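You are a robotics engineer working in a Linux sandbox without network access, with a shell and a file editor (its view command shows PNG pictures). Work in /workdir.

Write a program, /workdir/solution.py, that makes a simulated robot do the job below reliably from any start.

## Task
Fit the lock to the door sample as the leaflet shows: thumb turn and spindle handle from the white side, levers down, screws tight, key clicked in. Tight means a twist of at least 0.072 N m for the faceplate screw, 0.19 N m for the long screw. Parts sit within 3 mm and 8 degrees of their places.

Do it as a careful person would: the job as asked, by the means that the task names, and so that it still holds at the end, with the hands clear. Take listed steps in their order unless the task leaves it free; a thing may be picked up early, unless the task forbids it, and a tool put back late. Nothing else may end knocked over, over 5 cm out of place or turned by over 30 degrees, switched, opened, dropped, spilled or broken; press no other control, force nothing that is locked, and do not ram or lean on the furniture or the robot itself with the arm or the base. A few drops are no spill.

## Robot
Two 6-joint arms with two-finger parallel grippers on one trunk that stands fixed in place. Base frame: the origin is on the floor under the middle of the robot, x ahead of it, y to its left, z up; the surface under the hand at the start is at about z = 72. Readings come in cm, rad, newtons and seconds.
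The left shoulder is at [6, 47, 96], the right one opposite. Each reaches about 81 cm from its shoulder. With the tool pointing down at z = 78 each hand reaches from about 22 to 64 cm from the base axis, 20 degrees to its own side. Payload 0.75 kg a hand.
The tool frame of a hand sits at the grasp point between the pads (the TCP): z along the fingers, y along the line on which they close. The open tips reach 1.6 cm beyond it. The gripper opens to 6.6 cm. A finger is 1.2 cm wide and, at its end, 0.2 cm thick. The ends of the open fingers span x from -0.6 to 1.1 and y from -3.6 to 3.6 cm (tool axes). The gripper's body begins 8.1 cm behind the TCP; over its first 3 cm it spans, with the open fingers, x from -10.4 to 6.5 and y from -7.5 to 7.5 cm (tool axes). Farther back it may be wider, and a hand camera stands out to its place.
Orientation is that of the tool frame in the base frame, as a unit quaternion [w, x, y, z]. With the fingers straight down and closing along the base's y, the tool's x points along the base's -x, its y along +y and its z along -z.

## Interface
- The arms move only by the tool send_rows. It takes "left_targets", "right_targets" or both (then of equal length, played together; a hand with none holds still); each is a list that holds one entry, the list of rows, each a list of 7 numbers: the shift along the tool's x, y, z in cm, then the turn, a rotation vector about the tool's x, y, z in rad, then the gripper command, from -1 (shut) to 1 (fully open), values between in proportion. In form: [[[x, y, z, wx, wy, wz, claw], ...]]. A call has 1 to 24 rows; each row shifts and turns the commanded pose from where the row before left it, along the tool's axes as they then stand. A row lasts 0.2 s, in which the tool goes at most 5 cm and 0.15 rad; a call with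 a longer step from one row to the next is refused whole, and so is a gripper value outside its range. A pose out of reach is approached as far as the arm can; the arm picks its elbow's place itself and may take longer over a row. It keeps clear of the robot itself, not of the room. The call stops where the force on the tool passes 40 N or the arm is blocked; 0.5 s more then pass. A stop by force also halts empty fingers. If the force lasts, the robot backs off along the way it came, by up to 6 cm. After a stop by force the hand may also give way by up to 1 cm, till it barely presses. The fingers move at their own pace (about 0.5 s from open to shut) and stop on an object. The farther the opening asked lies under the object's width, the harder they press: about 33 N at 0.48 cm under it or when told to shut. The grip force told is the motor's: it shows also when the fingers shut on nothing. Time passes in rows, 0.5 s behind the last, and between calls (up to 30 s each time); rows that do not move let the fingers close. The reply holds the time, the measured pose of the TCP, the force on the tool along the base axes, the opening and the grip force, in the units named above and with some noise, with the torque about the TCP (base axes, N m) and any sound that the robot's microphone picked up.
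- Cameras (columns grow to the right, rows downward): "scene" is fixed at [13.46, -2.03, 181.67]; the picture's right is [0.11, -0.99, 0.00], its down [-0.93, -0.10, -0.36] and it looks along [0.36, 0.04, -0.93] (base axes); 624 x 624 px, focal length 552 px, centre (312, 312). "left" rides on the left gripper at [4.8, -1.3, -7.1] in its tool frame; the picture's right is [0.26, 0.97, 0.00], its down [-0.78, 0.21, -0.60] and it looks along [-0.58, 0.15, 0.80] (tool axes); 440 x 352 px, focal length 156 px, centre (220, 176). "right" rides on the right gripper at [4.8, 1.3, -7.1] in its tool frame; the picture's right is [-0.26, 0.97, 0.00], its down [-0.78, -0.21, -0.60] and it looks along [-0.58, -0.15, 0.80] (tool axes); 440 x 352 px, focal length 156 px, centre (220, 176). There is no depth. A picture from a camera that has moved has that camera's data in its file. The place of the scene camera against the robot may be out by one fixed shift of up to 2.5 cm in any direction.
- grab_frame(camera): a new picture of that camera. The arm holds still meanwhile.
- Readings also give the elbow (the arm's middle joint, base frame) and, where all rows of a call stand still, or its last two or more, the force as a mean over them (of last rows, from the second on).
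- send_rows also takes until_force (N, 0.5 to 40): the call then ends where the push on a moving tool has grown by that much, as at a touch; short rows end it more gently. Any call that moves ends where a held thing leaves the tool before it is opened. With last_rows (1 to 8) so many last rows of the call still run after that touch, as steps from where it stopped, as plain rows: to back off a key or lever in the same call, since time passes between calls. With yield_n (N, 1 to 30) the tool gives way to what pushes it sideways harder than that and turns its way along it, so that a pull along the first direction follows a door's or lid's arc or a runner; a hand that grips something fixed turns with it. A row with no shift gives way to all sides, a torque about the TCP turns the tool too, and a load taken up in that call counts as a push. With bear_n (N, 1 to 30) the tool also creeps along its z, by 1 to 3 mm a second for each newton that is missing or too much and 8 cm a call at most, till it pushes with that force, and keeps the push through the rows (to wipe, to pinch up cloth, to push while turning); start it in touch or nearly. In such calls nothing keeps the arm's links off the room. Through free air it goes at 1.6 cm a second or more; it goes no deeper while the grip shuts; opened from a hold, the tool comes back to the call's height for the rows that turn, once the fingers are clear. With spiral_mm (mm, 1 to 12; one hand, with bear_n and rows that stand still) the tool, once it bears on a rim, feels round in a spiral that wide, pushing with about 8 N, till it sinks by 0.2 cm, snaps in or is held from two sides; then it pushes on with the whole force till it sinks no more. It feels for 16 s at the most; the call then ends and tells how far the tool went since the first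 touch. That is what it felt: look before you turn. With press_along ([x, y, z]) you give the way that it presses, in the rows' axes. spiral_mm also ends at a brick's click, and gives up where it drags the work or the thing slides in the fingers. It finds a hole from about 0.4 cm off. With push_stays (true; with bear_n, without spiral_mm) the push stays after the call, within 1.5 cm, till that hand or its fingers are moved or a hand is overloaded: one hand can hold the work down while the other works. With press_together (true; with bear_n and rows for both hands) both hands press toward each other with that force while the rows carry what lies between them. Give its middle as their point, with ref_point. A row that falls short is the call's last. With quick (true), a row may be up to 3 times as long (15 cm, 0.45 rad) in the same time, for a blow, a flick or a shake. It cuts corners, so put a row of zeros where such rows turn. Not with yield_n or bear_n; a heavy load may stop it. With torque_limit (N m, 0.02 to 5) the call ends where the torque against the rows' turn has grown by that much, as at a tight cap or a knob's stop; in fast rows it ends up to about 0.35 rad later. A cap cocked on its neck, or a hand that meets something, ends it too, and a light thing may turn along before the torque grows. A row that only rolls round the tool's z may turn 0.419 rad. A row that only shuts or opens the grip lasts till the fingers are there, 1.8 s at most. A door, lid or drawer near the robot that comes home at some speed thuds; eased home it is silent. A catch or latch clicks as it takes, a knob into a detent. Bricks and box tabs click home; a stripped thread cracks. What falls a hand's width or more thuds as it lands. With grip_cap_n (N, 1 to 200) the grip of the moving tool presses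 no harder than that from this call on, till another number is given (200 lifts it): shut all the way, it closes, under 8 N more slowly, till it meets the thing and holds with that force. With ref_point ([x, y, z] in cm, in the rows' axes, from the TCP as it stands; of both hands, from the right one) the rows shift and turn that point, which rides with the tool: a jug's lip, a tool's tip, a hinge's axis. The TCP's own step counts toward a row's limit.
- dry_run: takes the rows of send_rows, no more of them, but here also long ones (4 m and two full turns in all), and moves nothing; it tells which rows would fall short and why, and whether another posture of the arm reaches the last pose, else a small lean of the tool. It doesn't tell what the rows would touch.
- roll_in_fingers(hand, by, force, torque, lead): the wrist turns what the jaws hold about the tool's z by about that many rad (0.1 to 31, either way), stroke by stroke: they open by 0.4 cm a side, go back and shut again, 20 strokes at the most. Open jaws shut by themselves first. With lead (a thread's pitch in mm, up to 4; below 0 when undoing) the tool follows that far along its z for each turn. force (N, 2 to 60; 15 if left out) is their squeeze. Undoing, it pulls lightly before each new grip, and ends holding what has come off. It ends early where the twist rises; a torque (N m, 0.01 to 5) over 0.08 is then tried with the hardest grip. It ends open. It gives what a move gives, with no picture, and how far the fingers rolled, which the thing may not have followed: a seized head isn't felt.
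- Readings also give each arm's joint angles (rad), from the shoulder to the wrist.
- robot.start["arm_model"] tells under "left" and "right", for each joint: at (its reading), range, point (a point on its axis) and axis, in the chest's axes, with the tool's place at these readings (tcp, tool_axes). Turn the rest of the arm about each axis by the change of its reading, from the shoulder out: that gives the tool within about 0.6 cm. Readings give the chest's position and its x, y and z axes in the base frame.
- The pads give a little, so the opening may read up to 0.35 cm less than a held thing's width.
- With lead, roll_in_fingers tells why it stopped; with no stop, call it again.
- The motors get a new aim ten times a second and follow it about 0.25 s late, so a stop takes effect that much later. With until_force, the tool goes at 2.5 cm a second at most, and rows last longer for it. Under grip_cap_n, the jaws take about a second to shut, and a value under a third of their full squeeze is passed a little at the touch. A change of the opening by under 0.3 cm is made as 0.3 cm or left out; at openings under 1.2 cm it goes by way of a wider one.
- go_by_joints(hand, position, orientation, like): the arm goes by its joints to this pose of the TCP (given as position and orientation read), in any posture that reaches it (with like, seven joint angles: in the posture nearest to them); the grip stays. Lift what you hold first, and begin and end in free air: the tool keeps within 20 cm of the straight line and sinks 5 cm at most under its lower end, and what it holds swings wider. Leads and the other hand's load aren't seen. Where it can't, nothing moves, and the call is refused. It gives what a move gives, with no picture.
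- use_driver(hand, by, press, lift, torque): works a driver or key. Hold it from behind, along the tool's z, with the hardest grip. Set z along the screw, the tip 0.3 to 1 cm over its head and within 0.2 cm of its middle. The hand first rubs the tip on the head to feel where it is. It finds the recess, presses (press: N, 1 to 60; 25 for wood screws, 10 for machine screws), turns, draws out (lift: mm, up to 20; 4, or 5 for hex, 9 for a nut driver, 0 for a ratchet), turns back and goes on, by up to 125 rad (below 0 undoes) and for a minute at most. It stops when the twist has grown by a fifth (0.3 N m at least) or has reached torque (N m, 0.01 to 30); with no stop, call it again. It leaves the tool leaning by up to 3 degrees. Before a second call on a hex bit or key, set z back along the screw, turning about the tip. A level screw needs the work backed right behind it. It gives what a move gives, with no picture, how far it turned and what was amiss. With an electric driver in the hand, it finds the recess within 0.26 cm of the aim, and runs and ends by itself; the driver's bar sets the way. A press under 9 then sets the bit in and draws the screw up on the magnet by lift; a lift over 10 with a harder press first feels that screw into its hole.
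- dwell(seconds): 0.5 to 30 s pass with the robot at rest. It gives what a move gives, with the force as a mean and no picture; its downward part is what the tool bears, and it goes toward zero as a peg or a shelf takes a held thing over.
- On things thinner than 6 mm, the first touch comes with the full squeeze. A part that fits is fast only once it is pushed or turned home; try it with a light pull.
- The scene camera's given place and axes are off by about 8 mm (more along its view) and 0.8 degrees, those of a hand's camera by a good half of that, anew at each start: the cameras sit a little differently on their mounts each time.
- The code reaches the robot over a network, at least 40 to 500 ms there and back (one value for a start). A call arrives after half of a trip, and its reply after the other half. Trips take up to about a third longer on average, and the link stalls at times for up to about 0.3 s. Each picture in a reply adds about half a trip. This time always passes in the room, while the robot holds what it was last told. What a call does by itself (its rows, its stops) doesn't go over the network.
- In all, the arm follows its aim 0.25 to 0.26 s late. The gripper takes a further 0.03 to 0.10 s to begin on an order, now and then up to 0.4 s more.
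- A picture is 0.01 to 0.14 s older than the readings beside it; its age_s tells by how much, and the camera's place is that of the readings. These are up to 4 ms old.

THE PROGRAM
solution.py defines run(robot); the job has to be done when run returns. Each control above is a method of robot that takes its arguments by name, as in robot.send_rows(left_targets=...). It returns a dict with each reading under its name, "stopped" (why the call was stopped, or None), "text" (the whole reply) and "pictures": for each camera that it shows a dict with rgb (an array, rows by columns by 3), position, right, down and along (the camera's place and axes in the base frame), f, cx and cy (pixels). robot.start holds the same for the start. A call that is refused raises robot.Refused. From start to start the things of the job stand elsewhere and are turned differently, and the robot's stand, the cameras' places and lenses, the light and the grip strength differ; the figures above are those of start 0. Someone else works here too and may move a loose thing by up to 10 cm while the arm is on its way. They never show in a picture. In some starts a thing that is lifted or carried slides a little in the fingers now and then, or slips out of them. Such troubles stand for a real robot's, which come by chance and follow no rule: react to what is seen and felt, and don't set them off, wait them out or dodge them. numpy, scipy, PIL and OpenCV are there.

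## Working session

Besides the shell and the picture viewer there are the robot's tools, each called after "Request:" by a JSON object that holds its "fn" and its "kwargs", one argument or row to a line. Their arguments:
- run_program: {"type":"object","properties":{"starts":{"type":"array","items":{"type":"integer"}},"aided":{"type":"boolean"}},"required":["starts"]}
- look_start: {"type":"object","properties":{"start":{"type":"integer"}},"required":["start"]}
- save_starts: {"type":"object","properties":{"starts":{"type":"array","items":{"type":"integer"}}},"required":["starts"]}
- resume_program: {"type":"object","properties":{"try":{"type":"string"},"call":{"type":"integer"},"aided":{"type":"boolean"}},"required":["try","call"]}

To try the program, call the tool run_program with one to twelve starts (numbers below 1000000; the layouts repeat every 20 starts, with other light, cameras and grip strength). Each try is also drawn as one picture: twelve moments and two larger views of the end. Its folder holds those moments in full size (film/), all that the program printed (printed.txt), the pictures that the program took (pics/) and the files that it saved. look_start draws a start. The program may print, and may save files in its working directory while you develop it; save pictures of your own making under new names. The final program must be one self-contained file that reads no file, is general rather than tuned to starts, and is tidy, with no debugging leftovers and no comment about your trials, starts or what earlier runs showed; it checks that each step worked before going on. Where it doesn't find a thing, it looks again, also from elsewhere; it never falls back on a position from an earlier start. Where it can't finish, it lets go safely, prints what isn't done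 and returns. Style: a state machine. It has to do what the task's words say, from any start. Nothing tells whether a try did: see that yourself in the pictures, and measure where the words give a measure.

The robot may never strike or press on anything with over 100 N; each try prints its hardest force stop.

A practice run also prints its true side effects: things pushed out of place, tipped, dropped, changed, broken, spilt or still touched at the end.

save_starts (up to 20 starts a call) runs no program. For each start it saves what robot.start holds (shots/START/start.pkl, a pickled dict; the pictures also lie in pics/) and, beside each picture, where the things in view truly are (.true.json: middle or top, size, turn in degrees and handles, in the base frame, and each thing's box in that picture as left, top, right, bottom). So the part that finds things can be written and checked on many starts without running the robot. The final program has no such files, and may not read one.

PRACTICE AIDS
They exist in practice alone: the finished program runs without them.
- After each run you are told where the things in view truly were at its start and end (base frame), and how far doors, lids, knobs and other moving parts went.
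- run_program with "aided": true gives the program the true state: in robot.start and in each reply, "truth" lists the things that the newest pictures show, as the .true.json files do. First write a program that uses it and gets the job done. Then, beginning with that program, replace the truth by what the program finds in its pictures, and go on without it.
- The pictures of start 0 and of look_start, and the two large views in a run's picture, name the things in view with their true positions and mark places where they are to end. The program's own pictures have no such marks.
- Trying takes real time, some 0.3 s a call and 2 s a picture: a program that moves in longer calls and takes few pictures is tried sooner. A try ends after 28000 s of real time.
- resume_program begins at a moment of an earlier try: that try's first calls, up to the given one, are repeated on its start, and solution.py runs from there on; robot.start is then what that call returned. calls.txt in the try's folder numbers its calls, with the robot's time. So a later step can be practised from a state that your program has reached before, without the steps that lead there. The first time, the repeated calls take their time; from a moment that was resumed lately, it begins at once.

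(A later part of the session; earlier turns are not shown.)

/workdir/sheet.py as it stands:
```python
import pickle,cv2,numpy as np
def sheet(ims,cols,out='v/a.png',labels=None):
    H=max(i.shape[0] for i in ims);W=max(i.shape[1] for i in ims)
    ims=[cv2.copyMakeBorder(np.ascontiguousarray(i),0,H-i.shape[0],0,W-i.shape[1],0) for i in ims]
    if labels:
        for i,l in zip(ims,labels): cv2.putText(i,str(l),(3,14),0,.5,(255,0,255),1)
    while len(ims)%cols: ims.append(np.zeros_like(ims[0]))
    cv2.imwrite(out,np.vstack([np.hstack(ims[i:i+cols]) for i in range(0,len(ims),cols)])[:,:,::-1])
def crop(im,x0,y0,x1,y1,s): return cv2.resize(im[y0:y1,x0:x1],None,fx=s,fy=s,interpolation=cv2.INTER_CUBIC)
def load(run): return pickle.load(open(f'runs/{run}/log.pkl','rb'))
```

```bash
cd /workdir && cat src/75_hands* src/78_fitting*
```

```text
# ----------------------------------------------------------------------------
# Taking, handing over and letting go.
# ----------------------------------------------------------------------------

class Handling(Bench):
    course = None       # that of the part that was fetched last

    def clasp(self, arm, part, grasp, standoff):
        """Goes to the standoff, looks, closes in and shuts the fingers on a part."""
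        giver, seated = part.bearer, part.parent is self.door
        with part.trying(grasp):
            arm.grip(grasp["opening"])
            arm.travel(standoff)
            for back in (1.8, 0.0):
                if not self.see([arm] if giver is None else [arm, giver], *[self.door] * seated, part):
                    raise Trouble(f"the {part.name} is not where it was")
                ahead = part.pose @ grasp["pose"] @ pose(-back * Z)
                if np.linalg.norm(difference(ahead @ pose(-1.8 * Z), arm.tool.pose)[:3]) > 2:
                    raise Trouble(f"the {part.name} has moved")
                arm.line(ahead)
            arm.settle(part.pose @ grasp["pose"], doubt(0.12, 1.5), tries=4)
            if not -min(0.5, 0.6 * grasp["width"]) < arm.grip(0) - grasp["width"] < 0.6:
                raise Trouble(f"the fingers missed the {part.name}")

    def brace(self, arm, part, point):
        """Grips a part where it stands, in line with a point, to hold it against the other hand."""
        merits, joints = rate(arm, part, part.grasps, [part.pose])
        merits -= 0.4 * np.linalg.norm(np.cross(place(part.pose, part.grasps["pose"][:, :3, 3]) - point, Y), axis=1)
        for choice in best_of(merits, 60):
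            grasp = part.grasps[choice]
            if arm.clearance(joints[choice], [part], grasp["opening"]).min() > 0.5:
                self.clasp(arm, part, grasp, joints[choice, -1])
                arm.backing = arm.tool.pose
                return
        raise Trouble(f"the {arm.name} hand finds no hold on the {part.name}")

    @staticmethod
    def withdraw(arm):
        """Takes a hand that bears nothing away from what it touches."""
        arm.backing = None
        arm.rest()
        if arm.claw == -1:
            arm.grip(arm.opening + 1.5)
        arm.back_off()

    def take(self, arm, part, grasp, standoff):
        """Takes a part from where it is, be it in the other hand."""
        giver = part.bearer
        self.clasp(arm, part, grasp, standoff)
        if part in self.rests and self.rests[part][0].parent is part:
            self.rests[part][0].hand_to(None)
        part.hand_to(arm.tool)
        arm.load, hand = part, inverse(part.local)
        lever = -place(hand, FINGERTIP)
        part.loosen(doubt([0.06, 0.12, 0.06], 3, hand[:3, :3], lever))
        part.play = doubt([0.3, 0.05, 0.3], [6, 8, 6], hand[:3, :3], lever)
        given, part.taken = part.taken, grasp.copy()
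        if giver is not None:
            giver.load = None
            giver.grip(given["opening"])
            giver.back_off()

    def check_hold(self, arm, eyes=(), marks=()):
        """Sees where the marks are, and how the load lies in the hand now."""
        part = arm.load
        seen = self.see([arm, *eyes], *marks, part) if arm.holds else []
        if part not in seen:
            raise Trouble(f"the {part.name} has slipped")
        if marks and marks[0] not in seen:
            raise Trouble(f"the {marks[0].name} is not where it was")

    def regain(self, arm):
        """Looks for the load in the fingers, however it has swung or rolled there; tells whether it is found."""
        part, eye, options = arm.load, arm.other, []
        with suppress(Trouble):
            self.watch(eye, part.outline(), unit(part.pose[:3, 3] - eye.shoulder[:3, 3]) - 0.4 * Z, 18)
        views, local = {arm: arm.look(), eye: eye.look()}, part.local
        as_wide = part.grasps[np.abs(part.grasps["width"] - arm.opening) < 0.35]
        if not arm.holds and len(as_wide):
            part.taken = as_wide[np.trace(local[:3, :3] @ as_wide["pose"][:, :3, :3], axis1=1, axis2=2).argmax()]
            local = inverse(part.taken["pose"])
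        for angle in range(-90, 91, 15):
            part.reset(arm.tool, pose(FINGERTIP, turn(Y * angle * DEG)) @ pose(-FINGERTIP) @ local, 3 * part.play)
            options.append((self.scene.fit(views, part)[0].proof - 0.001 * abs(angle), part.local))
        part.local = max(options, key=lambda option: option[0])[1]
        part.taken["width"] = arm.opening
        return self.scene.sight(views, part)

    @staticmethod
    def let_go(arm, parent=None):
        part = arm.load
        arm.relax()
        part.hand_to(parent)
        part.play, arm.load = None, None
        arm.grip(part.taken["opening"])
        arm.back_off()

    def lay_down(self, arm):
        """Lays the load on a free spot of the bench, as low as it can be brought."""
        part, count = arm.load, 8000
        tools, balls = np.tile(np.eye(4), (count, 1, 1)), part.shape.balls(part.local)
        tools[:, :3, :3] = Rotation.from_quat(RANDOM.normal(size=(count, 4))).as_matrix()
        tools[:, 2, 3] = BENCH + 0.1 - (place(tools, balls[:, :3])[..., 2] - balls[:, 3]).min(1)
        tools[:, :2, 3] = RANDOM.uniform((44, 15), (62, 42), (count, 2)) * [1, -arm.sense]
        joints = arm.solve(np.stack([pose(4 * Z) @ tools, tools, tools @ pose(-STANDOFF * Z)], 1))
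        centres = place(tools, balls[:, :3])
        room = gaps(centres, balls[:, 3], self.scene.solids([part]))
        merits = np.where((leeway(joints).min(-1) > 0.1) & (room > 0.7),
                          0.5 * np.minimum(room, 3) - centres[..., 2].mean(1), -np.inf)
        for choice in best_of(merits.ravel(), 600):
            tool, way = tools[choice % count], joints[divmod(choice, count)]
            if arm.clearance(way, opening=part.taken["opening"], laden=False).min() > 0.2:
                arm.travel(way[0], pace=3)
                arm.line(tool, free=False)
                self.let_go(arm)
                part.known = False
                return
        raise Trouble(f"there is no room to lay the {part.name} down")

    @staticmethod
    def first_grasp(part, arm, end_merits, lift):
        """How to take a part up: if it can be with a grasp that suits its end, else with one that leads there."""
        places = [shifted(part.pose, lift * Z), part.pose]
        for least in (0, -0.4):
            rated = {hand: rate(hand, part, part.grasps, places, least) for hand in (arm, arm.other)}
            for choice in best_of(rated[arm][0] + end_merits, 1):
                return arm, part, part.grasps[choice], rated[arm][1][choice, -1]
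            for hand in (arm.other, arm) if lift else ():
                row = relay(part, hand, part.grasps, rated[hand][0], arm, end_merits)
                if row is not None:
                    return hand, part, row[0], rated[hand][1][part.grasps == row[0]][0, -1]
        raise Trouble(f"the hands find no way to take the {part.name}")

    def pick(self, part, arm, end_merits, lift):
        self.take(*self.first_grasp(part, arm, end_merits, lift))
        hand, part.mishaps = part.bearer, 0
        hand.line(shifted(hand.tool.pose, lift * Z), free=False)
        self.check_hold(hand)

    def hand_over(self, part, arm, end_merits):
        giver = part.bearer
        row = relay(part, giver, part.held, np.zeros(1), arm, end_merits)
        _, showing, standoff = meeting(part, giver, *row[:2]) if row else (0, None, None)
        self.park(giver.other)
        if showing is None:
            self.lay_down(giver)
            raise Trouble(f"the hands find no way to turn the {part.name} round")
        giver.travel(showing, pace=3)
        if not giver.holds:
            raise Trouble(f"the {part.name} has slipped")
        self.take(giver.other, part, row[1], standoff)
        self.check_hold(giver.other, [giver])

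    def fetch(self, arm, course, lift, tilt=180):
        """Gets the part into the arm's hand and, unless it is in its hole already, brings it before that."""
        part, self.course = course.part, course
        if part.bearer is None:
            self.examine(part, [arm] if course.engaged else self.free_arms)
        end_merits = course.rate(arm, part.grasps)[0]
        if part.bearer is None:
            self.pick(part, arm, end_merits, 0 if course.engaged else lift)
        for _ in range(5):
            merit, seat, posture = course.rate(arm, part.held, least=-0.2)
            course.seat = course.seats[seat[0]]
            if course.engaged:
                misses = [np.linalg.norm(difference(course.place(0, seat), part.pose)) for seat in course.seats]
                course.seat = course.seats[np.argmin(misses)]
                return
            if part.bearer is arm and np.isfinite(merit[0]):
                self.park(arm.other)
                arm.travel(posture[0], pace=3, tilt=tilt)
                return
            self.hand_over(part, arm, end_merits)
        raise Trouble(f"the {part.name} does not come to lie right in the hand")


# ----------------------------------------------------------------------------
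# Putting a part into its hole.
# ----------------------------------------------------------------------------

SIDE_PUSH = 9.5     # for a harder one the aim would lead the soft waist so far that the arm counts as blocked


class Inserting(Handling):
    def oversee(self, course, distance):
        """Has the free arm watch the part and its hole, if it can, across the view of the hand that bears it."""
        eye, way = course.part.bearer.other, course.way
        balls = course.part.shape.balls(course.place(course.entry + 1))[:, :3]
        hole = place(course.place(course.entry), course.tip)
        across = unit(np.cross(way, hole - eye.other.camera.pose[:3, 3]))
        across *= np.sign(across @ (hole - eye.shoulder[:3, 3]))
        direction = across + 0.5 * way if way[2] < -0.5 else (0.8, 0.3 * way[1], -0.5)
        near = balls[np.linalg.norm(balls - hole, axis=1) < 0.8 * distance]
        points = np.vstack([near[::len(near) // 8 + 1], hole + np.outer((-2, 0, 0, 2), X)])
        tools = [course.tool(course.entry / 2), course.tool(0), course.tool(0) @ pose(-STANDOFF * Z)]
        try:
            self.watch(eye, points, direction, distance, [eye.other.nearest(tool, eye.other.joints) for tool in tools])
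        except Trouble:
            return []
        return [eye]

    def glance(self, course, eyes):
        """The hand that bears the part, and those that watch, see how it stands to the door."""
        marks = [self.door] * (course.parent.parent is self.door) + [course.parent]
        if self.lock.parent is self.door and course.way[2] < -0.5 and self.door in marks:
            marks.insert(1, self.lock)
        self.check_hold(course.part.bearer, eyes, marks)

    def creep(self, course, eyes, beyond, aside=(0, 0)):
        """Takes aim from 1 cm off and goes on slowly, one way, as if the tip went in by so much. On a level
        way the soft waist lets a tip that touches slide forward, so the aim lies on the hole's near side."""
        arm, slip = course.part.bearer, 0.18 * (abs(course.way[2]) < 0.5)
        aside = np.subtract(aside, (slip, 0))
        if course.short < course.entry + 0.3:
            arm.lean(course.tool(course.entry + 0.3, aside), -course.way)
        arm.line(course.tool(course.entry + 1, aside))
        self.glance(course, eyes)
        for short in (0.6, 0.25):
            arm.follow(arm.track([course.tool(course.entry + short, aside)]))
        arm.follow(arm.track([course.tool(course.entry - beyond - slip, aside)]), pace=0.06, free=False)

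    def enter(self, course, eyes, beyond):
        """Creeps up to the hole, time and again, until the tip goes in. Where a good aim fails, it aims aside."""
        aims = [(0, 0), (0, 0), (0, 0.07), (0, -0.07), (0.07, 0), (-0.07, 0), (0, 0.14), (0, -0.14)]
        self.glance(course, eyes)
        for attempt in range(12):
            if course.short < course.entry - beyond:
                return
            self.creep(course, eyes, beyond, aims[0])
            if attempt > 1 and course.short > course.entry - 0.55 * beyond and course.part not in self.screws:
                self.stir(course, 0.25, 1.5)
            if course.short < course.entry - 0.55 * beyond:
                return
            if np.linalg.norm(course.miss()[:2] - aims[0]) < 0.09:
                aims.append(aims.pop(0))
            course.part.loosen(0.05 * course.part.play)
        raise Trouble(f"the {course.part.name} does not go in")

    def stir(self, course, radius, force):
        """Leans the part on what stops it, leads it twice round its way and rocks it about that."""
        arm, tools = course.part.bearer, []
        axis, tool = pose(place(course.part.pose, course.tip), course.frame), course.tool(course.short)
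        for share in np.linspace(0, 1, 25)[1:]:
            size, angle = radius * np.sin(np.pi * share) ** 0.5, 4 * np.pi * share
            step = pose((size * np.cos(angle), size * np.sin(angle), 0.15), turn(Z * size * 0.2 * np.sin(1.5 * angle)))
            tools.append(axis @ step @ inverse(axis) @ tool)
        arm.target = arm.joints
        arm.follow(arm.track(tools), pace=0.6, force=force * course.way, free=False)

    def bear(self, course, stride, force):
        """Aims the part a stride further and pushes on it; a hand that backs the work pushes back."""
        arm = course.part.bearer
        if arm.other.backing is not None:
            arm.other.lean(arm.other.backing, -course.way, -min(force + 1, SIDE_PUSH + 0.5) * course.way)
        miss = difference(course.tool(course.short), arm.tool.pose)
        miss[:3] -= course.way * (miss[:3] @ course.way)
        miss /= max(1, 2.5 * np.linalg.norm(miss[:3]), 25 * np.linalg.norm(miss[3:]))
        course.trim = 0.75 * course.trim + 0.6 * miss
        arm.lean(nudged(course.tool(course.short - stride), course.trim), course.way, force * course.way)

    def slide(self, course, near, limit=5.0, longest=0.8):
        """Slides a part that has gone in on to within `near` of its seat, and stirs it where it sticks."""
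        stride, force, patience = 0.3, 0.5, 3.0
        while course.short > near and patience > 0:
            before, most = course.short, limit * (0.6 if patience == 3 else 1)
            self.bear(course, stride, force)
            gain = before - course.short
            if gain < 0.08 and force >= most:
                force *= 0.7
                self.stir(course, 0.3 - 0.05 * patience, force)
                patience -= 0.2 if before - course.short > 0.1 else 1
            force = np.clip(force + np.clip(1.5 - 2 * gain / stride, -1, 1.5), 0, most)
            stride = np.clip(1.3 * gain + 0.1, 0.1, min(longest, course.short + 0.2))
        return course.short <= near

    def press(self, course, forces):
        """Pushes on a part by one force after the other, until it clicks or strays; tells whether it clicked."""
        clicks = self.scene.clicks
        for force in forces:
            self.bear(course, 0.1, force)
            if self.scene.clicks > clicks or course.astray > 0.3 + 0.02 * force:
                break
        return self.scene.clicks > clicks

    def squeeze(self, course):
        """Pushes a part against the backing hand. Until it snaps in, both hands then press harder and harder."""
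        arm, still = course.part.bearer, [[[0, 0, 0, 0, 0, 0, -1]] * 5]
        self.press(course, np.linspace(2, SIDE_PUSH, 5))
        for force in range(12, 26, 2):
            if self.scene.snapped or course.astray > 0.025 * force:
                return
            if arm.call(self.robot.send_rows, left_targets=still, right_targets=still,
                        bear_n=force, press_together=True)["stopped"]:
                arm.other.rest()
                arm.rest()
                return

    @staticmethod
    def ease_off(course):
        """Takes the push off. The joints are led nowhere, and a backing hand goes on leaning on the door,
        lest the hands pull the part out again."""
        arm = course.part.bearer
        if arm.other.backing is None:
            arm.relax()
        else:
            arm.other.relax(-SIDE_PUSH / 2 * course.way)
            arm.rest()

    def send_home(self, course, eyes, limit):
        """Slides and presses a part on by a force up to a limit, or squeezes it in; sees whether it is home."""
        arm, near = course.part.bearer, self.slide(course, 0.45, limit)
        if course.snaps and arm.other.backing is not None and course.short < 0.8:
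            self.squeeze(course)
        elif near:
            self.press(course, np.linspace(0, limit, 5)[1:])
        self.ease_off(course)
        self.door.loosen(lying(self.door.pose, 0.2, 0.7))
        self.see([arm, *eyes], self.door, course.parent, course.part)
        return course.is_home(0.15)

    def draw_bit(self, course):
        """Pulls lightly and turns back by degrees, as the twist that is left clamps the bit in the recess."""
        arm, seated, short = self.driver.bearer, self.driver.pose, course.short
        for angle in np.arange(0, 18, 1.5):
            arm.lean(nudged(seated, np.r_[0.8 * Z, angle * DEG * Z]) @ inverse(self.driver.local), Z)
            if course.short > short + 0.45:
                break
        arm.line(shifted(arm.tool.pose, 4 * Z), free=False)

    def draw_out(self, course):
        """Takes a part back from its hole, if a light pull does it."""
        arm = course.part.bearer
        if course.astray < 2 and -2 < course.short < course.entry + 0.5:
            if course.parent in self.screws:
                self.draw_bit(course)
            else:
                arm.haul(shifted(arm.tool.pose, (course.short - course.hover) * course.way), 6)
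                arm.relax()
```

```bash
cd /workdir && cat src/80_steps* src/90_machine*
```

```text
# ----------------------------------------------------------------------------
# The steps of the job.
# ----------------------------------------------------------------------------

FREE_REACH, LADEN_REACH, WRIST_REACH = 74.5, 68.0, 58.5     # level distances from a shoulder
DOOR_HOLDS = 6.5                                            # a push that does not slide the door sample
PAYLOAD = 7.0
SPINDLE_SEAT = pose((SPINDLE_X, PLATE_FACE, HOLE_HEIGHT))


class Job(Inserting):
    def __init__(self, robot):
        super().__init__(robot)
        self.door_place = None      # where the door sample stood at first

    # Where the door sample stands

    def site_costs(self, shifts, purpose):
        """What speaks against each shift of the door sample, above all for the part that is to go in next:
        the arms' reach, and things that stand in the way of its base or of the hanging levers."""
        door, solids = self.door.pose, self.scene.solids([self.door, *self.door.borne])

        def beyond(arm, point, reach):
            return np.maximum(arm.span(place(door, point) + shifts) - reach, 0)

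        def hindrance(arm, way):
            lever = place(door, [(SPINDLE_X, -y * arm.sense, 3.4) for y in PLATE_FACE + NECK + np.arange(way + 1)])
            return (5 * np.maximum(0.8 - gaps(lever + shifts[:, None], TUBE, solids), 0)
                    + beyond(arm, (SPINDLE_X, -22.6 * arm.sense, 0), WRIST_REACH))

        laden = [beyond(arm, PILOT_X * X, LADEN_REACH) for arm in (self.left, self.right)]
        screws = (beyond(self.right, PILOT_X * X, FREE_REACH) + np.min(laden, 0)
                  + beyond(self.left, 0 * X, LADEN_REACH - 2))
        spindle, socket = hindrance(self.left, 11), hindrance(self.right, 5)
        needs = {self.lock: 4 * screws + 2 * (laden[1] > 1.5) + 4 * np.minimum(spindle + socket, 1),
                 self.spindle: 20 * spindle + 4 * np.minimum(socket, 1), self.socket: 20 * socket}
        base = place(door, lattice((-14.5, -8.5), (14.5, 8.5), 1) + 0.4 * Z)
        rim = np.vstack([base[0], base[-1], base[:, 0], base[:, -1]])
        room = np.array([gaps(rim + share * shifts[:, None], 0, solids) for share in np.linspace(0, 1, 6)])
        length = np.linalg.norm(shifts, axis=1)
        return (needs[purpose] + 3 * (length > 0) + 0.3 * length + 0.3 * np.abs(shifts[:, 1])
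                + 1000 * (room.min(0) < np.minimum(room[0] - 0.1, 1)) + 2 * np.maximum(2.5 - room[-1], 0))

    def site_door(self, purpose):
        """Slides the door sample to where there is reach and room to put a part in."""
        if self.door_place is None:
            self.door_place = self.door.pose[:3, 3]
        for _ in range(3):
            shifts = lattice((-16, -8), (16, 8), 1).reshape(-1, 3)
            away = self.door.pose[:3, 3] + shifts - self.door_place
            shifts = shifts[(np.abs(away[:, :2] - (-5.5, 0)) < (10, 8.5)).all(1) | ~shifts.any(1)]
            shift = shifts[self.site_costs(shifts, purpose).argmin()]
            if not shift.any():
                return
            self.shift_door(shift)

    def return_door(self):
        for _ in range(3):
            away = flat(self.door_place - self.door.pose[:3, 3])
            if np.linalg.norm(away) < 3.8:
                return
            self.shift_door(away - 2 * unit(away))
        raise Trouble("the door sample is not back in its place")

    def shift_door(self, shift):
        """The arm whose soft waist has less to bear slides the door sample, and takes some of its weight meanwhile."""
        door, way, options = self.door, unit(shift), []
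        for arm in self.scene.arms:
            places = [shifted(door.pose, shift + 6 * way), door.pose]
            merits, joints = rate(arm, door, door.grasps, places, without=door.borne)
            merits = np.minimum(merits, rate(arm, door, door.grasps, [door.pose])[0])
            points = place(door.pose, door.grasps["pose"][:, :3, 3])
            merits -= (0.3 * np.abs(np.cross(points - arm.shoulder[:3, 3], way)[:, 2])
                       + (0.1 + abs(way[1])) * np.abs(door.grasps["pose"][:, 0, 3]))
            options += [(merits[choice], arm, door.grasps[choice], joints[choice, -1]) for choice in best_of(merits, 1)]
        if not options:
            raise Trouble("the hands find no way to shift the door sample")
        _, arm, grasp, standoff = max(options, key=lambda option: option[0])
        self.park(arm.other)
        self.take(arm, door, grasp, standoff)
        with door.trying(grasp):
            arm.haul(shifted(arm.tool.pose, shift), 25, force=3 * way + PAYLOAD * Z)
        arm.rest()
        self.release_door(arm)
        self.find_door()

    def release_door(self, arm):
        self.let_go(arm)
        self.note(self.door, upright(self.door.pose), 0.4, 3)
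        self.park(arm)

    # The lock and its screws

    def fit_lock(self):
        arm, lock = self.left, self.lock
        course = Course(lock, self.door, [pose(DOOR_TOP * Z)], -Z, (0, 0, -7.4), 7.1, hover=3.5)
        self.door.shape = door_shape(lock_in=course.engaged)
        self.fetch(arm, course, lift=6, tilt=20)
        eyes = self.oversee(course, 17)
        self.enter(course, eyes, 0.6)
        if not self.slide(course, 0.6, longest=1.2):
            raise Trouble("the lock sticks in its mortise")
        self.door.shape = door_shape(lock_in=True)
        for radius in (0.15, 0.2, 0.25, 0.3, 0.3):
            self.bear(course, 0.3, 2)
            self.stir(course, radius, 3)
            self.let_go(arm, self.door)
            self.door.loosen(lying(self.door.pose, 0.1, 0.4))
            lock.reset(self.door, pose((DOOR_TOP + 0.15) * Z), doubt([0.1, 0.1, 0.15], [1, 0.6, 0.5]))
            if lock in self.see([arm, *eyes], self.door, lock) and course.short + 11 * abs(lock.local[2, 0]) < 0.19:
                self.scene.tie(lock, self.door, course.place(0), doubt([0.1, 0.08, 0.02], [0.5, 0.1, 0.3]))
                return
            self.take(arm, lock, lock.taken, arm.joints)
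        raise Trouble("the faceplate does not lie flush")

    def set_screw(self, screw, x):
        arm, length = self.right, screw.shape.length
        seats = spun(pose((x, 0, DOOR_TOP + PROUD + 0.2)))
        course = Course(screw, self.door, seats, -Z, -length * Z, length - PROUD - 0.2, hover=2)
        self.fetch(arm, course, lift=length - 0.5, tilt=60)
        eyes = self.oversee(course, 11)
        for _ in range(6):
            self.enter(course, eyes, 0.4)
            if arm.haul(course.tool(0), 1.5, stride=0.6) < 0.5:
                break
            self.draw_out(course)
        else:
            raise Trouble(f"the {screw.name} does not go in")
        self.let_go(arm, self.door)
        screw.reset(self.door, pose((x, 0, DOOR_TOP + PROUD)), doubt(0.03, [1, 1, 0]))
        self.confirm(screw, [arm, *eyes])

    def drive(self, screw):
        """Sets the bit on a screw and bears on it, which starts the motor, until the clutch clicks.
        The screw is tight if it has sunk by then, or if the clutch clicks again on a second go."""
        arm, clicks = self.driver.bearer or self.right, 0
        if arm.span(screw.pose[:3, 3]) > max(LADEN_REACH, arm.other.span(screw.pose[:3, 3])) + 1.5:
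            arm = arm.other
        course = Course(self.driver, screw, spun(np.eye(4)), -Z, (0, 0, 0), 0, hover=3)
        self.fetch(arm, course, lift=8, tilt=25)
        eyes = self.oversee(course, 12)
        self.glance(course, eyes)
        for _ in range(10):
            self.creep(course, eyes, 0.25)
            for depth in (0.5, 0.75, 1.0, 1.25):
                if course.short < 0.4 - depth:
                    arm.follow(arm.track([course.tool(-depth)]), pace=0.06, free=False)
            if course.astray < 0.13:
                if self.press(course, (2, 4, 7, 10, 13) + (16,) * 8) and not self.press(course, (16, 16)):
                    clicks += 1
                    if screw.local[2, 3] + course.short < DOOR_TOP + PROUD - 0.3 or clicks > 1:
                        break
                screw.loosen(doubt([0, 0, 0.25], 0))
                self.driver.loosen(0.2 * self.driver.play)
        else:
            raise Trouble(f"the {screw.name} is not tight")
        self.draw_bit(course)
        screw.reset(self.door, pose((*screw.local[:2, 3], DOOR_TOP + 0.4)), doubt(0.03, [1, 1, 0]))

    def find_block(self, arm):
        """The hand that bears the driver sees only what is under it, so it goes all round the block's place."""
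        block, was, tool = self.block, self.block.pose, arm.tool.pose
        options = [(0.55, was)]
        for angle in np.arange(0, 360, 72) + RANDOM.uniform(0, 72):
            lookout = shifted(tool, 2 * Z + 2 * flat(tool[:3, 2]) + 6.5 * turn(Z * angle * DEG) @ X)
            with suppress(Trouble):
                arm.travel(arm.nearest(lookout, arm.joints), pace=3, tilt=25)
            views = {arm: arm.look()}
            for shift in lattice((-9, -9), (9, 9), 3).reshape(-1, 3):
                block.reset(None, shifted(was, shift), lying(was, 1.5, 8))
                fit = self.scene.fit(views, block)[0]
                options.append((fit.proof, upright(fit.poses[0])))
        where = max(options, key=lambda option: option[0])[1]
        block.reset(None, where, lying(was, 0.5, 3))
        if where is was:
            raise Trouble("the tool block is nowhere to be seen")

    def stow_driver(self):
        arm = self.right
        seats = [pose(0.6 * Z, turn(Z * angle * DEG)) for angle in (0, -9, 9, -18, 18)]
        course = Course(self.driver, self.block, seats, -Z, (0, 0, 0), 6.4)
        self.fetch(arm, course, lift=8, tilt=25)
        if not course.engaged and not any(self.see([arm], self.block) for _ in range(2)):
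            self.find_block(arm)
            self.fetch(arm, course, lift=8, tilt=25)
        self.enter(course, [], 0.6)
        self.slide(course, 0.2, longest=1.2)
        if course.short > 1.5:
            raise Trouble("the driver sticks in its block")
        self.let_go(arm)
        self.driver.loosen(doubt(0.15, 1.5))
        if not self.see([arm], self.driver):
            self.examine(self.driver, [arm])

    # The parts that go in from the sides

    def fit_level(self, arm, course, lift, distance, back):
        """Puts a part in along a level way and presses it home, if need be while the other hand holds `back`."""
        part = course.part
        self.fetch(arm, course, lift)
        self.scene.snapped &= course.engaged
        eyes = self.oversee(course, distance)
        self.enter(course, eyes, 0.55)
        if back is self.spindle or not self.send_home(course, eyes, DOOR_HOLDS):
            self.brace(arm.other, back, part.pose[:3, 3])
            self.send_home(course, [], 11 if back is self.door else 6)
        if back is self.spindle and self.scene.snapped:
            back.reset(self.door, SPINDLE_SEAT, doubt([0.04, 0.15, 0.04], 1.5))
        if not course.is_home(0.25):
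            raise Trouble(f"the {part.name} does not go home")
        self.let_go(arm, self.door)
        if arm.other.backing is not None:
            self.withdraw(arm.other)
        self.door.loosen(lying(self.door.pose, 0.2, 0.7))
        part.reset(self.door, inverse(self.door.pose) @ course.place(0.05), doubt([0.04, 0.2, 0.04], 1.5))
        self.confirm(part, [arm, *eyes])
        if not course.is_home(0.3):
            raise Trouble(f"the {part.name} has not stayed home")

    def fit_cylinder(self):
        course = Course(self.cylinder, self.door, [pose((CYLINDER_X, -0.1, HOLE_HEIGHT))], -Y, (-0.8, -3, 0), 6.02)
        self.fit_level(self.left, course, 3, 14, self.door)

    def fit_spindle(self):
        course = Course(self.spindle, self.door, [SPINDLE_SEAT], -Y, -SPINDLE * Y, SPINDLE)
        self.fit_level(self.left, course, 6, 14, self.door)
        self.spindle.play = doubt([0.03, 0.5, 0.03], [2, 1, 2])

    def fit_socket(self):
        seat = pose(-2 * PLATE_FACE * Y, turn(np.pi * Z))
        course = Course(self.socket, self.spindle, [seat], Y, (0, 0, 0), 1.76, snaps=True)
        self.fit_level(self.right, course, 6, 12, self.spindle)

    def fit_key(self):
        course = Course(self.key, self.cylinder, [pose(-3 * Y)], Y, 2.6 * Y, 2.6, snaps=True)
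        self.fit_level(self.right, course, 3, 10, self.cylinder)

    # After trouble

    def recover(self):
        """Brings both arms to rest and clear of things, and finds out anew what they hold."""
        for arm in self.scene.arms:
            arm.rest()
            arm.links.loosen(np.eye(6) * (0.3 * DEG) ** 2)
        for arm in self.scene.arms:
            if arm.load is self.door:
                self.release_door(arm)
            elif arm.load is not None and arm.opening < 0.08:
                self.lose(arm)
        for arm in self.free_arms:
            with suppress(Trouble):
                if arm.claw == -1 or arm.clearance(arm.joints) < 1.5:
                    self.withdraw(arm)
            self.park(arm)
        for arm in self.scene.arms:
            if arm.load is not None:
                self.draw_out(self.course)
                arm.load.mishaps += 1
                is_found = any(self.regain(arm) for _ in range(2))
                is_awkward = arm.load.mishaps > 2 and arm.load.weight < 2
                if (is_awkward or not is_found) and not self.course.engaged:
                    self.park(arm.other)
                    self.lay_down(arm)
        if self.scene.floor == BENCH:
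            self.find_door()

    def lose(self, arm):
        """The load has left the fingers: it has either sunk into its hole or fallen somewhere."""
        part, course = arm.load, self.course
        part.known, arm.load = course.engaged, None
        part.hand_to(self.door if course.engaged and part is not self.driver else None)
        if course.engaged and course.way[2] < -0.5:
            part.local = shifted(part.local, -course.short * Z)

    def give_up(self):
        """Leaves nothing in the hands, and the tool and the door sample in their places if it can."""
        troubles = Trouble, self.robot.Refused, np.linalg.LinAlgError
        with suppress(*troubles):
            self.recover()
            if self.driver.bearer is not None:
                self.stow_driver()
        for arm in self.scene.arms:
            with suppress(*troubles):
                self.unload(arm)
        with suppress(*troubles):
            if self.door_place is not None and len(self.free_arms) == 2:
                self.return_door()
        for arm in self.scene.arms:
            with suppress(*troubles):
                self.unload(arm)

    def unload(self, arm):
        if arm.load is not None and (arm.load is self.door or self.course.engaged):
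            self.let_go(arm)
        elif arm.load is not None:
            self.lay_down(arm)
        self.park(arm)

    def clear_hands(self):
        for arm in self.scene.arms:
            self.park(arm)


# ----------------------------------------------------------------------------
# The state machine.
# ----------------------------------------------------------------------------

class State(Enum):
    FIND_DOOR = "find the door sample"
    FIND_THINGS = "find the parts and the driver"
    DOOR_IN_REACH = "slide the door sample within reach"
    LOCK = "put the lock into its mortise"
    SET_NEAR = "set the near faceplate screw"
    SET_FAR = "set the far faceplate screw"
    DRIVE_FAR = "tighten the far faceplate screw"
    DRIVE_NEAR = "tighten the near faceplate screw"
    STOW = "put the driver back"
    CYLINDER = "put the cylinder in from the white side"
    SET_LONG = "set the long screw"
    DRIVE_LONG = "tighten the long screw"
    STOW_AGAIN = "put the driver back for good"
    ROOM_FOR_SPINDLE = "make room for the spindle handle"
    SPINDLE = "put the spindle handle in from the white side"
    ROOM_FOR_SOCKET = "make room for the socket handle"
    SOCKET = "snap the socket handle on"
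    KEY = "click the key in"
    DOOR_BACK = "slide the door sample back"
    CLEAR = "take the hands clear"
    RECOVER = "recover from trouble"
    GIVE_UP = "let go safely"
    END = "end"


ATTEMPTS = 7


def steps(job):
    """The working states in their order, each with its action. An action raises Trouble unless it has worked."""
    near, far, long = job.screws
    return {
        State.FIND_DOOR: job.find_door,
        State.FIND_THINGS: job.find_things,
        State.DOOR_IN_REACH: lambda: job.site_door(job.lock),
        State.LOCK: job.fit_lock,
        State.SET_NEAR: lambda: job.set_screw(near, -PILOT_X),
        State.SET_FAR: lambda: job.set_screw(far, PILOT_X),
        State.DRIVE_FAR: lambda: job.drive(far),
        State.DRIVE_NEAR: lambda: job.drive(near),
        State.STOW: job.stow_driver,
        State.CYLINDER: job.fit_cylinder,
        State.SET_LONG: lambda: job.set_screw(long, LONG_SCREW_X),
        State.DRIVE_LONG: lambda: job.drive(long),
        State.STOW_AGAIN: job.stow_driver,
        State.ROOM_FOR_SPINDLE: lambda: job.site_door(job.spindle),
        State.SPINDLE: job.fit_spindle,
        State.ROOM_FOR_SOCKET: lambda: job.site_door(job.socket),
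        State.SOCKET: job.fit_socket,
        State.KEY: job.fit_key,
        State.DOOR_BACK: job.return_door,
        State.CLEAR: job.clear_hands,
    }


def run(robot):
    job = Job(robot)
    actions = {**steps(job), State.RECOVER: job.recover}
    pending, failures = list(steps(job)), 0
    state = pending[0]
    while state is not State.END:
        if state is State.GIVE_UP:
            job.give_up()
            print("Not done:", "; ".join(step.value for step in pending))
            return
        try:
            actions[state]()
        except (Trouble, robot.Refused, np.linalg.LinAlgError) as trouble:
            print(f"Could not {state.value}: {trouble}")
            failures += 1
            state = State.RECOVER if failures < ATTEMPTS else State.GIVE_UP
        else:
            if state is not State.RECOVER:
                pending, failures = pending[1:], 0
            state = pending[0] if pending else State.END
    print("The lock is fitted.")
```

```bash
cd /workdir && cat lg.sh; X="heard: click" W=200 bash lg.sh 109 150 | tail -60
```

```text
# lg.sh RUN [starts...] : condensed logs
r=$1; shift
for s in "$@"; do echo "--- $s"; grep -v '^  File\|^    \|^Traceback\|^\[\|^<run_path\|^$\|^cpu\|^== fail\|^== drawn\|^== surveyed\|^FAIL' runs/${r}_start$s/full.txt | cut -c1-${W:-230} | grep -v "${X:-zzz}"; done
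--- 150
drops ['lock', 'cylinder']
== FIND_DOOR  call 0  t=0  cpu 1
 noted door sample [57.1  4.7 72. ] 2
== FIND_THINGS  call 32  t=63.4  cpu 2
 noted leaflet [85.7 33.2 72. ] 1
 noted driver [ 56.1 -30.1  72.6] 16
 noted lock [62.9 24.7 80.3] 22
 noted cylinder [62.3 43.1 74.5] 12
 noted key [ 53.2 -18.7  74.4] -9
 noted spindle handle [43.3 41.8 73. ] 23
 noted socket handle [ 34.2 -10.6  73. ] -166
 noted screw stand [ 43.8 -32.5  76.5] 39
== DOOR_IN_REACH  call 64  t=144.7  cpu 22
 took l door sample w3.88 0/50d q[ 0.8  0.9  0.9 -0.6  1.   1.1]
 hauling [-7.9,-0.0,-0.0]~4/F23 [-7.7,-0.1,-0.0]~5/F28 [-7.4,-0.1,-0.0]~6/F27 [-6.8,-0.1,-0.0]~7/F25 [-6.1,-0.0,-0.1]~7/F22 [-5.3,0.1,-0.0]~7/F21 [-4.4,0.3,-0.0]~7/F21 [-3.5,0.4,0.0]~6/F20 [-2.6,0.4,-
 haul left 0.02
 noted door sample [49.3  4.5 72. ] -0
 shifted [-8.  0.] -> [49.43  4.49]
== LOCK  call 99  t=199.5  cpu 23
 took l lock w3.56 -68/35u q[0.1 0.9 1.4 1.3 0.8 1.2]
c114 dropped lock [64.8 19.5 86.5]
 TROUBLE c114 the held thing left the tool < fetch fit_lock
Could not put the lock into its mortise: the held thing left the tool
 noted lock [63.4 19.  80.3] 24
  fit36 c155 l lock 0.81/396 [0.15 -0.24 -0.70 | 0.3 0.3 -0.1] chi 6.6
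 took l lock w3.56 -66/40d q[ 0.3  0.9  1.2  1.1  0.7 -1.6]
  [165] stopped in row 8 (left hand): the arm was blocked; the commanded pose is now the measured one
 TROUBLE c166 stopped in row 8 (left hand): the arm was blocked; the commanded pose is now the measured one < send follow line pick fetch fit_lock
Could not put the lock into its mortise: stopped in row 8 (left hand): the arm was blocked; the commanded pose is now the measured one
 regain True
  [177] stopped in row 8 (left hand): the force on the tool passed its limit at 40 N (the readings are from after the stop); the commanded pose is now the measured one
 TROUBLE c178 stopped in row 8 (left hand): the force on the tool passed its limit at 40 N (the readings are from after the stop); the commanded pose is now the measured one < send follow travel fetch
Could not put the lock into its mortise: stopped in row 8 (left hand): the force on the tool passed its limit at 40 N (the readings are from after the stop); the commanded pose is now the measured one
 regain True
  [189] stopped in row 8 (left hand): the force on the tool passed its limit at 40 N (the readings are from after the stop); the commanded pose is now the measured one
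 TROUBLE c190 stopped in row 8 (left hand): the force on the tool passed its limit at 40 N (the readings are from after the stop); the commanded pose is now the measured one < send follow travel fetch
Could not put the lock into its mortise: stopped in row 8 (left hand): the force on the tool passed its limit at 40 N (the readings are from after the stop); the commanded pose is now the measured one
 regain True
  [201] stopped in row 6 (left hand): the force on the tool passed its limit at 40 N (the readings are from after the stop); the commanded pose is now the measured one
 TROUBLE c202 stopped in row 6 (left hand): the force on the tool passed its limit at 40 N (the readings are from after the stop); the commanded pose is now the measured one < send follow travel fetch
Could not put the lock into its mortise: stopped in row 6 (left hand): the force on the tool passed its limit at 40 N (the readings are from after the stop); the commanded pose is now the measured one
 regain True
  [213] stopped in row 7 (left hand): the force on the tool passed its limit at 40 N (the readings are from after the stop); the commanded pose is now the measured one
 TROUBLE c214 stopped in row 7 (left hand): the force on the tool passed its limit at 40 N (the readings are from after the stop); the commanded pose is now the measured one < send follow travel fetch
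Could not put the lock into its mortise: stopped in row 7 (left hand): the force on the tool passed its limit at 40 N (the readings are from after the stop); the commanded pose is now the measured one
 regain True
  [226] stopped in row 8 (left hand): the force on the tool passed its limit at 40 N (the readings are from after the stop); the commanded pose is now the measured one
 TROUBLE c227 stopped in row 8 (left hand): the force on the tool passed its limit at 40 N (the readings are from after the stop); the commanded pose is now the measured one < send follow travel fetch
Could not put the lock into its mortise: stopped in row 8 (left hand): the force on the tool passed its limit at 40 N (the readings are from after the stop); the commanded pose is now the measured one
 regain True
  [237] stopped in row 8 (left hand): the force on the tool passed its limit at 40 N (the readings are from after the stop); the commanded pose is now the measured one
 TROUBLE c238 stopped in row 8 (left hand): the force on the tool passed its limit at 40 N (the readings are from after the stop); the commanded pose is now the measured one < send follow travel lay_d
  [240] stopped in row 11 (left hand): the force on the tool passed its limit at 40 N (the readings are from after the stop); the commanded pose is now the measured one
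 TROUBLE c241 stopped in row 11 (left hand): the force on the tool passed its limit at 40 N (the readings are from after the stop); the commanded pose is now the measured one < send follow travel lay_
Not done: put the lock into its mortise; set the near faceplate screw; set the far faceplate screw; tighten the far faceplate screw; tighten the near faceplate screw; put the driver back; put the cyli
== END  call 242  t=499.0  cpu 77
```

```bash
cd /workdir && ls runs/109_start150 runs/109_start150/film; ls runs/109_start150/pics | tail -30; cat fs.py; grep -n "^1[56][0-9]" runs/109_start150/calls.txt | cut -c1-120 | head -30
```

```text
runs/109_start150:
calls.txt
ck_DOOR_IN_REACH.pkl
ck_END.pkl
ck_FIND_DOOR.pkl
ck_FIND_THINGS.pkl
ck_LOCK.pkl
film
film.png
fits
fits.pkl
full.txt
log.pkl
pics
printed.txt
solution.py

runs/109_start150/film:
00_0s.png
01_25s.png
02_43s.png
03_68s.png
04_92s.png
05_135s.png
06_170s.png
07_203s.png
08_253s.png
09_320s.png
10_399s.png
11_499s.png
217_left.json
217_left.png
218_right.json
218_right.png
221_right.json
221_right.png
230_left.json
230_left.png
231_right.json
231_right.png
234_right.json
234_right.png
243_left.json
243_left.png
244_right.json
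244_right.png
247_right.json
247_right.png
256_left.json
256_left.png
257_right.json
257_right.png
260_right.json
260_right.png
270_left.json
270_left.png
271_right.json
271_right.png
274_right.json
274_right.png
import sys,glob,cv2
from sheet import sheet
run=glob.glob('runs/%03d*'%int(sys.argv[1].split('_')[0])+('start'+sys.argv[1].split('_')[1] if '_' in sys.argv[1] else ''))[0]; ims=[]
for a in sys.argv[2:]:
    if a.replace('-','').isdigit():
        r=[int(x) for x in a.split('-')]; ims+=[run+'/fits/%03d.jpg'%i for i in range(r[0],r[-1]+1)]
    else: ims+=sorted(glob.glob(run+'/'+a))
sheet([cv2.imread(f)[:,:,::-1] for f in ims],min(3,len(ims)))
150:150 292.7 s send_rows
151:151 292.8 s grab_frame
152:152 295.6 s send_rows
153:153 303.4 s send_rows
154:154 304.2 s send_rows
155:155 304.4 s grab_frame
156:156 305.9 s send_rows
157:157 311.4 s send_rows
158:158 313.9 s send_rows
159:159 314.0 s grab_frame
160:160 315.8 s send_rows
161:161 315.9 s grab_frame
162:162 317.6 s send_rows
163:163 318.6 s send_rows
164:164 319.8 s send_rows
165:165 322.2 s send_rows
166:166 323.0 s go_by_joints
167:167 323.9 s go_by_joints
168:168 324.7 s go_by_joints
169:169 325.7 s send_rows
```

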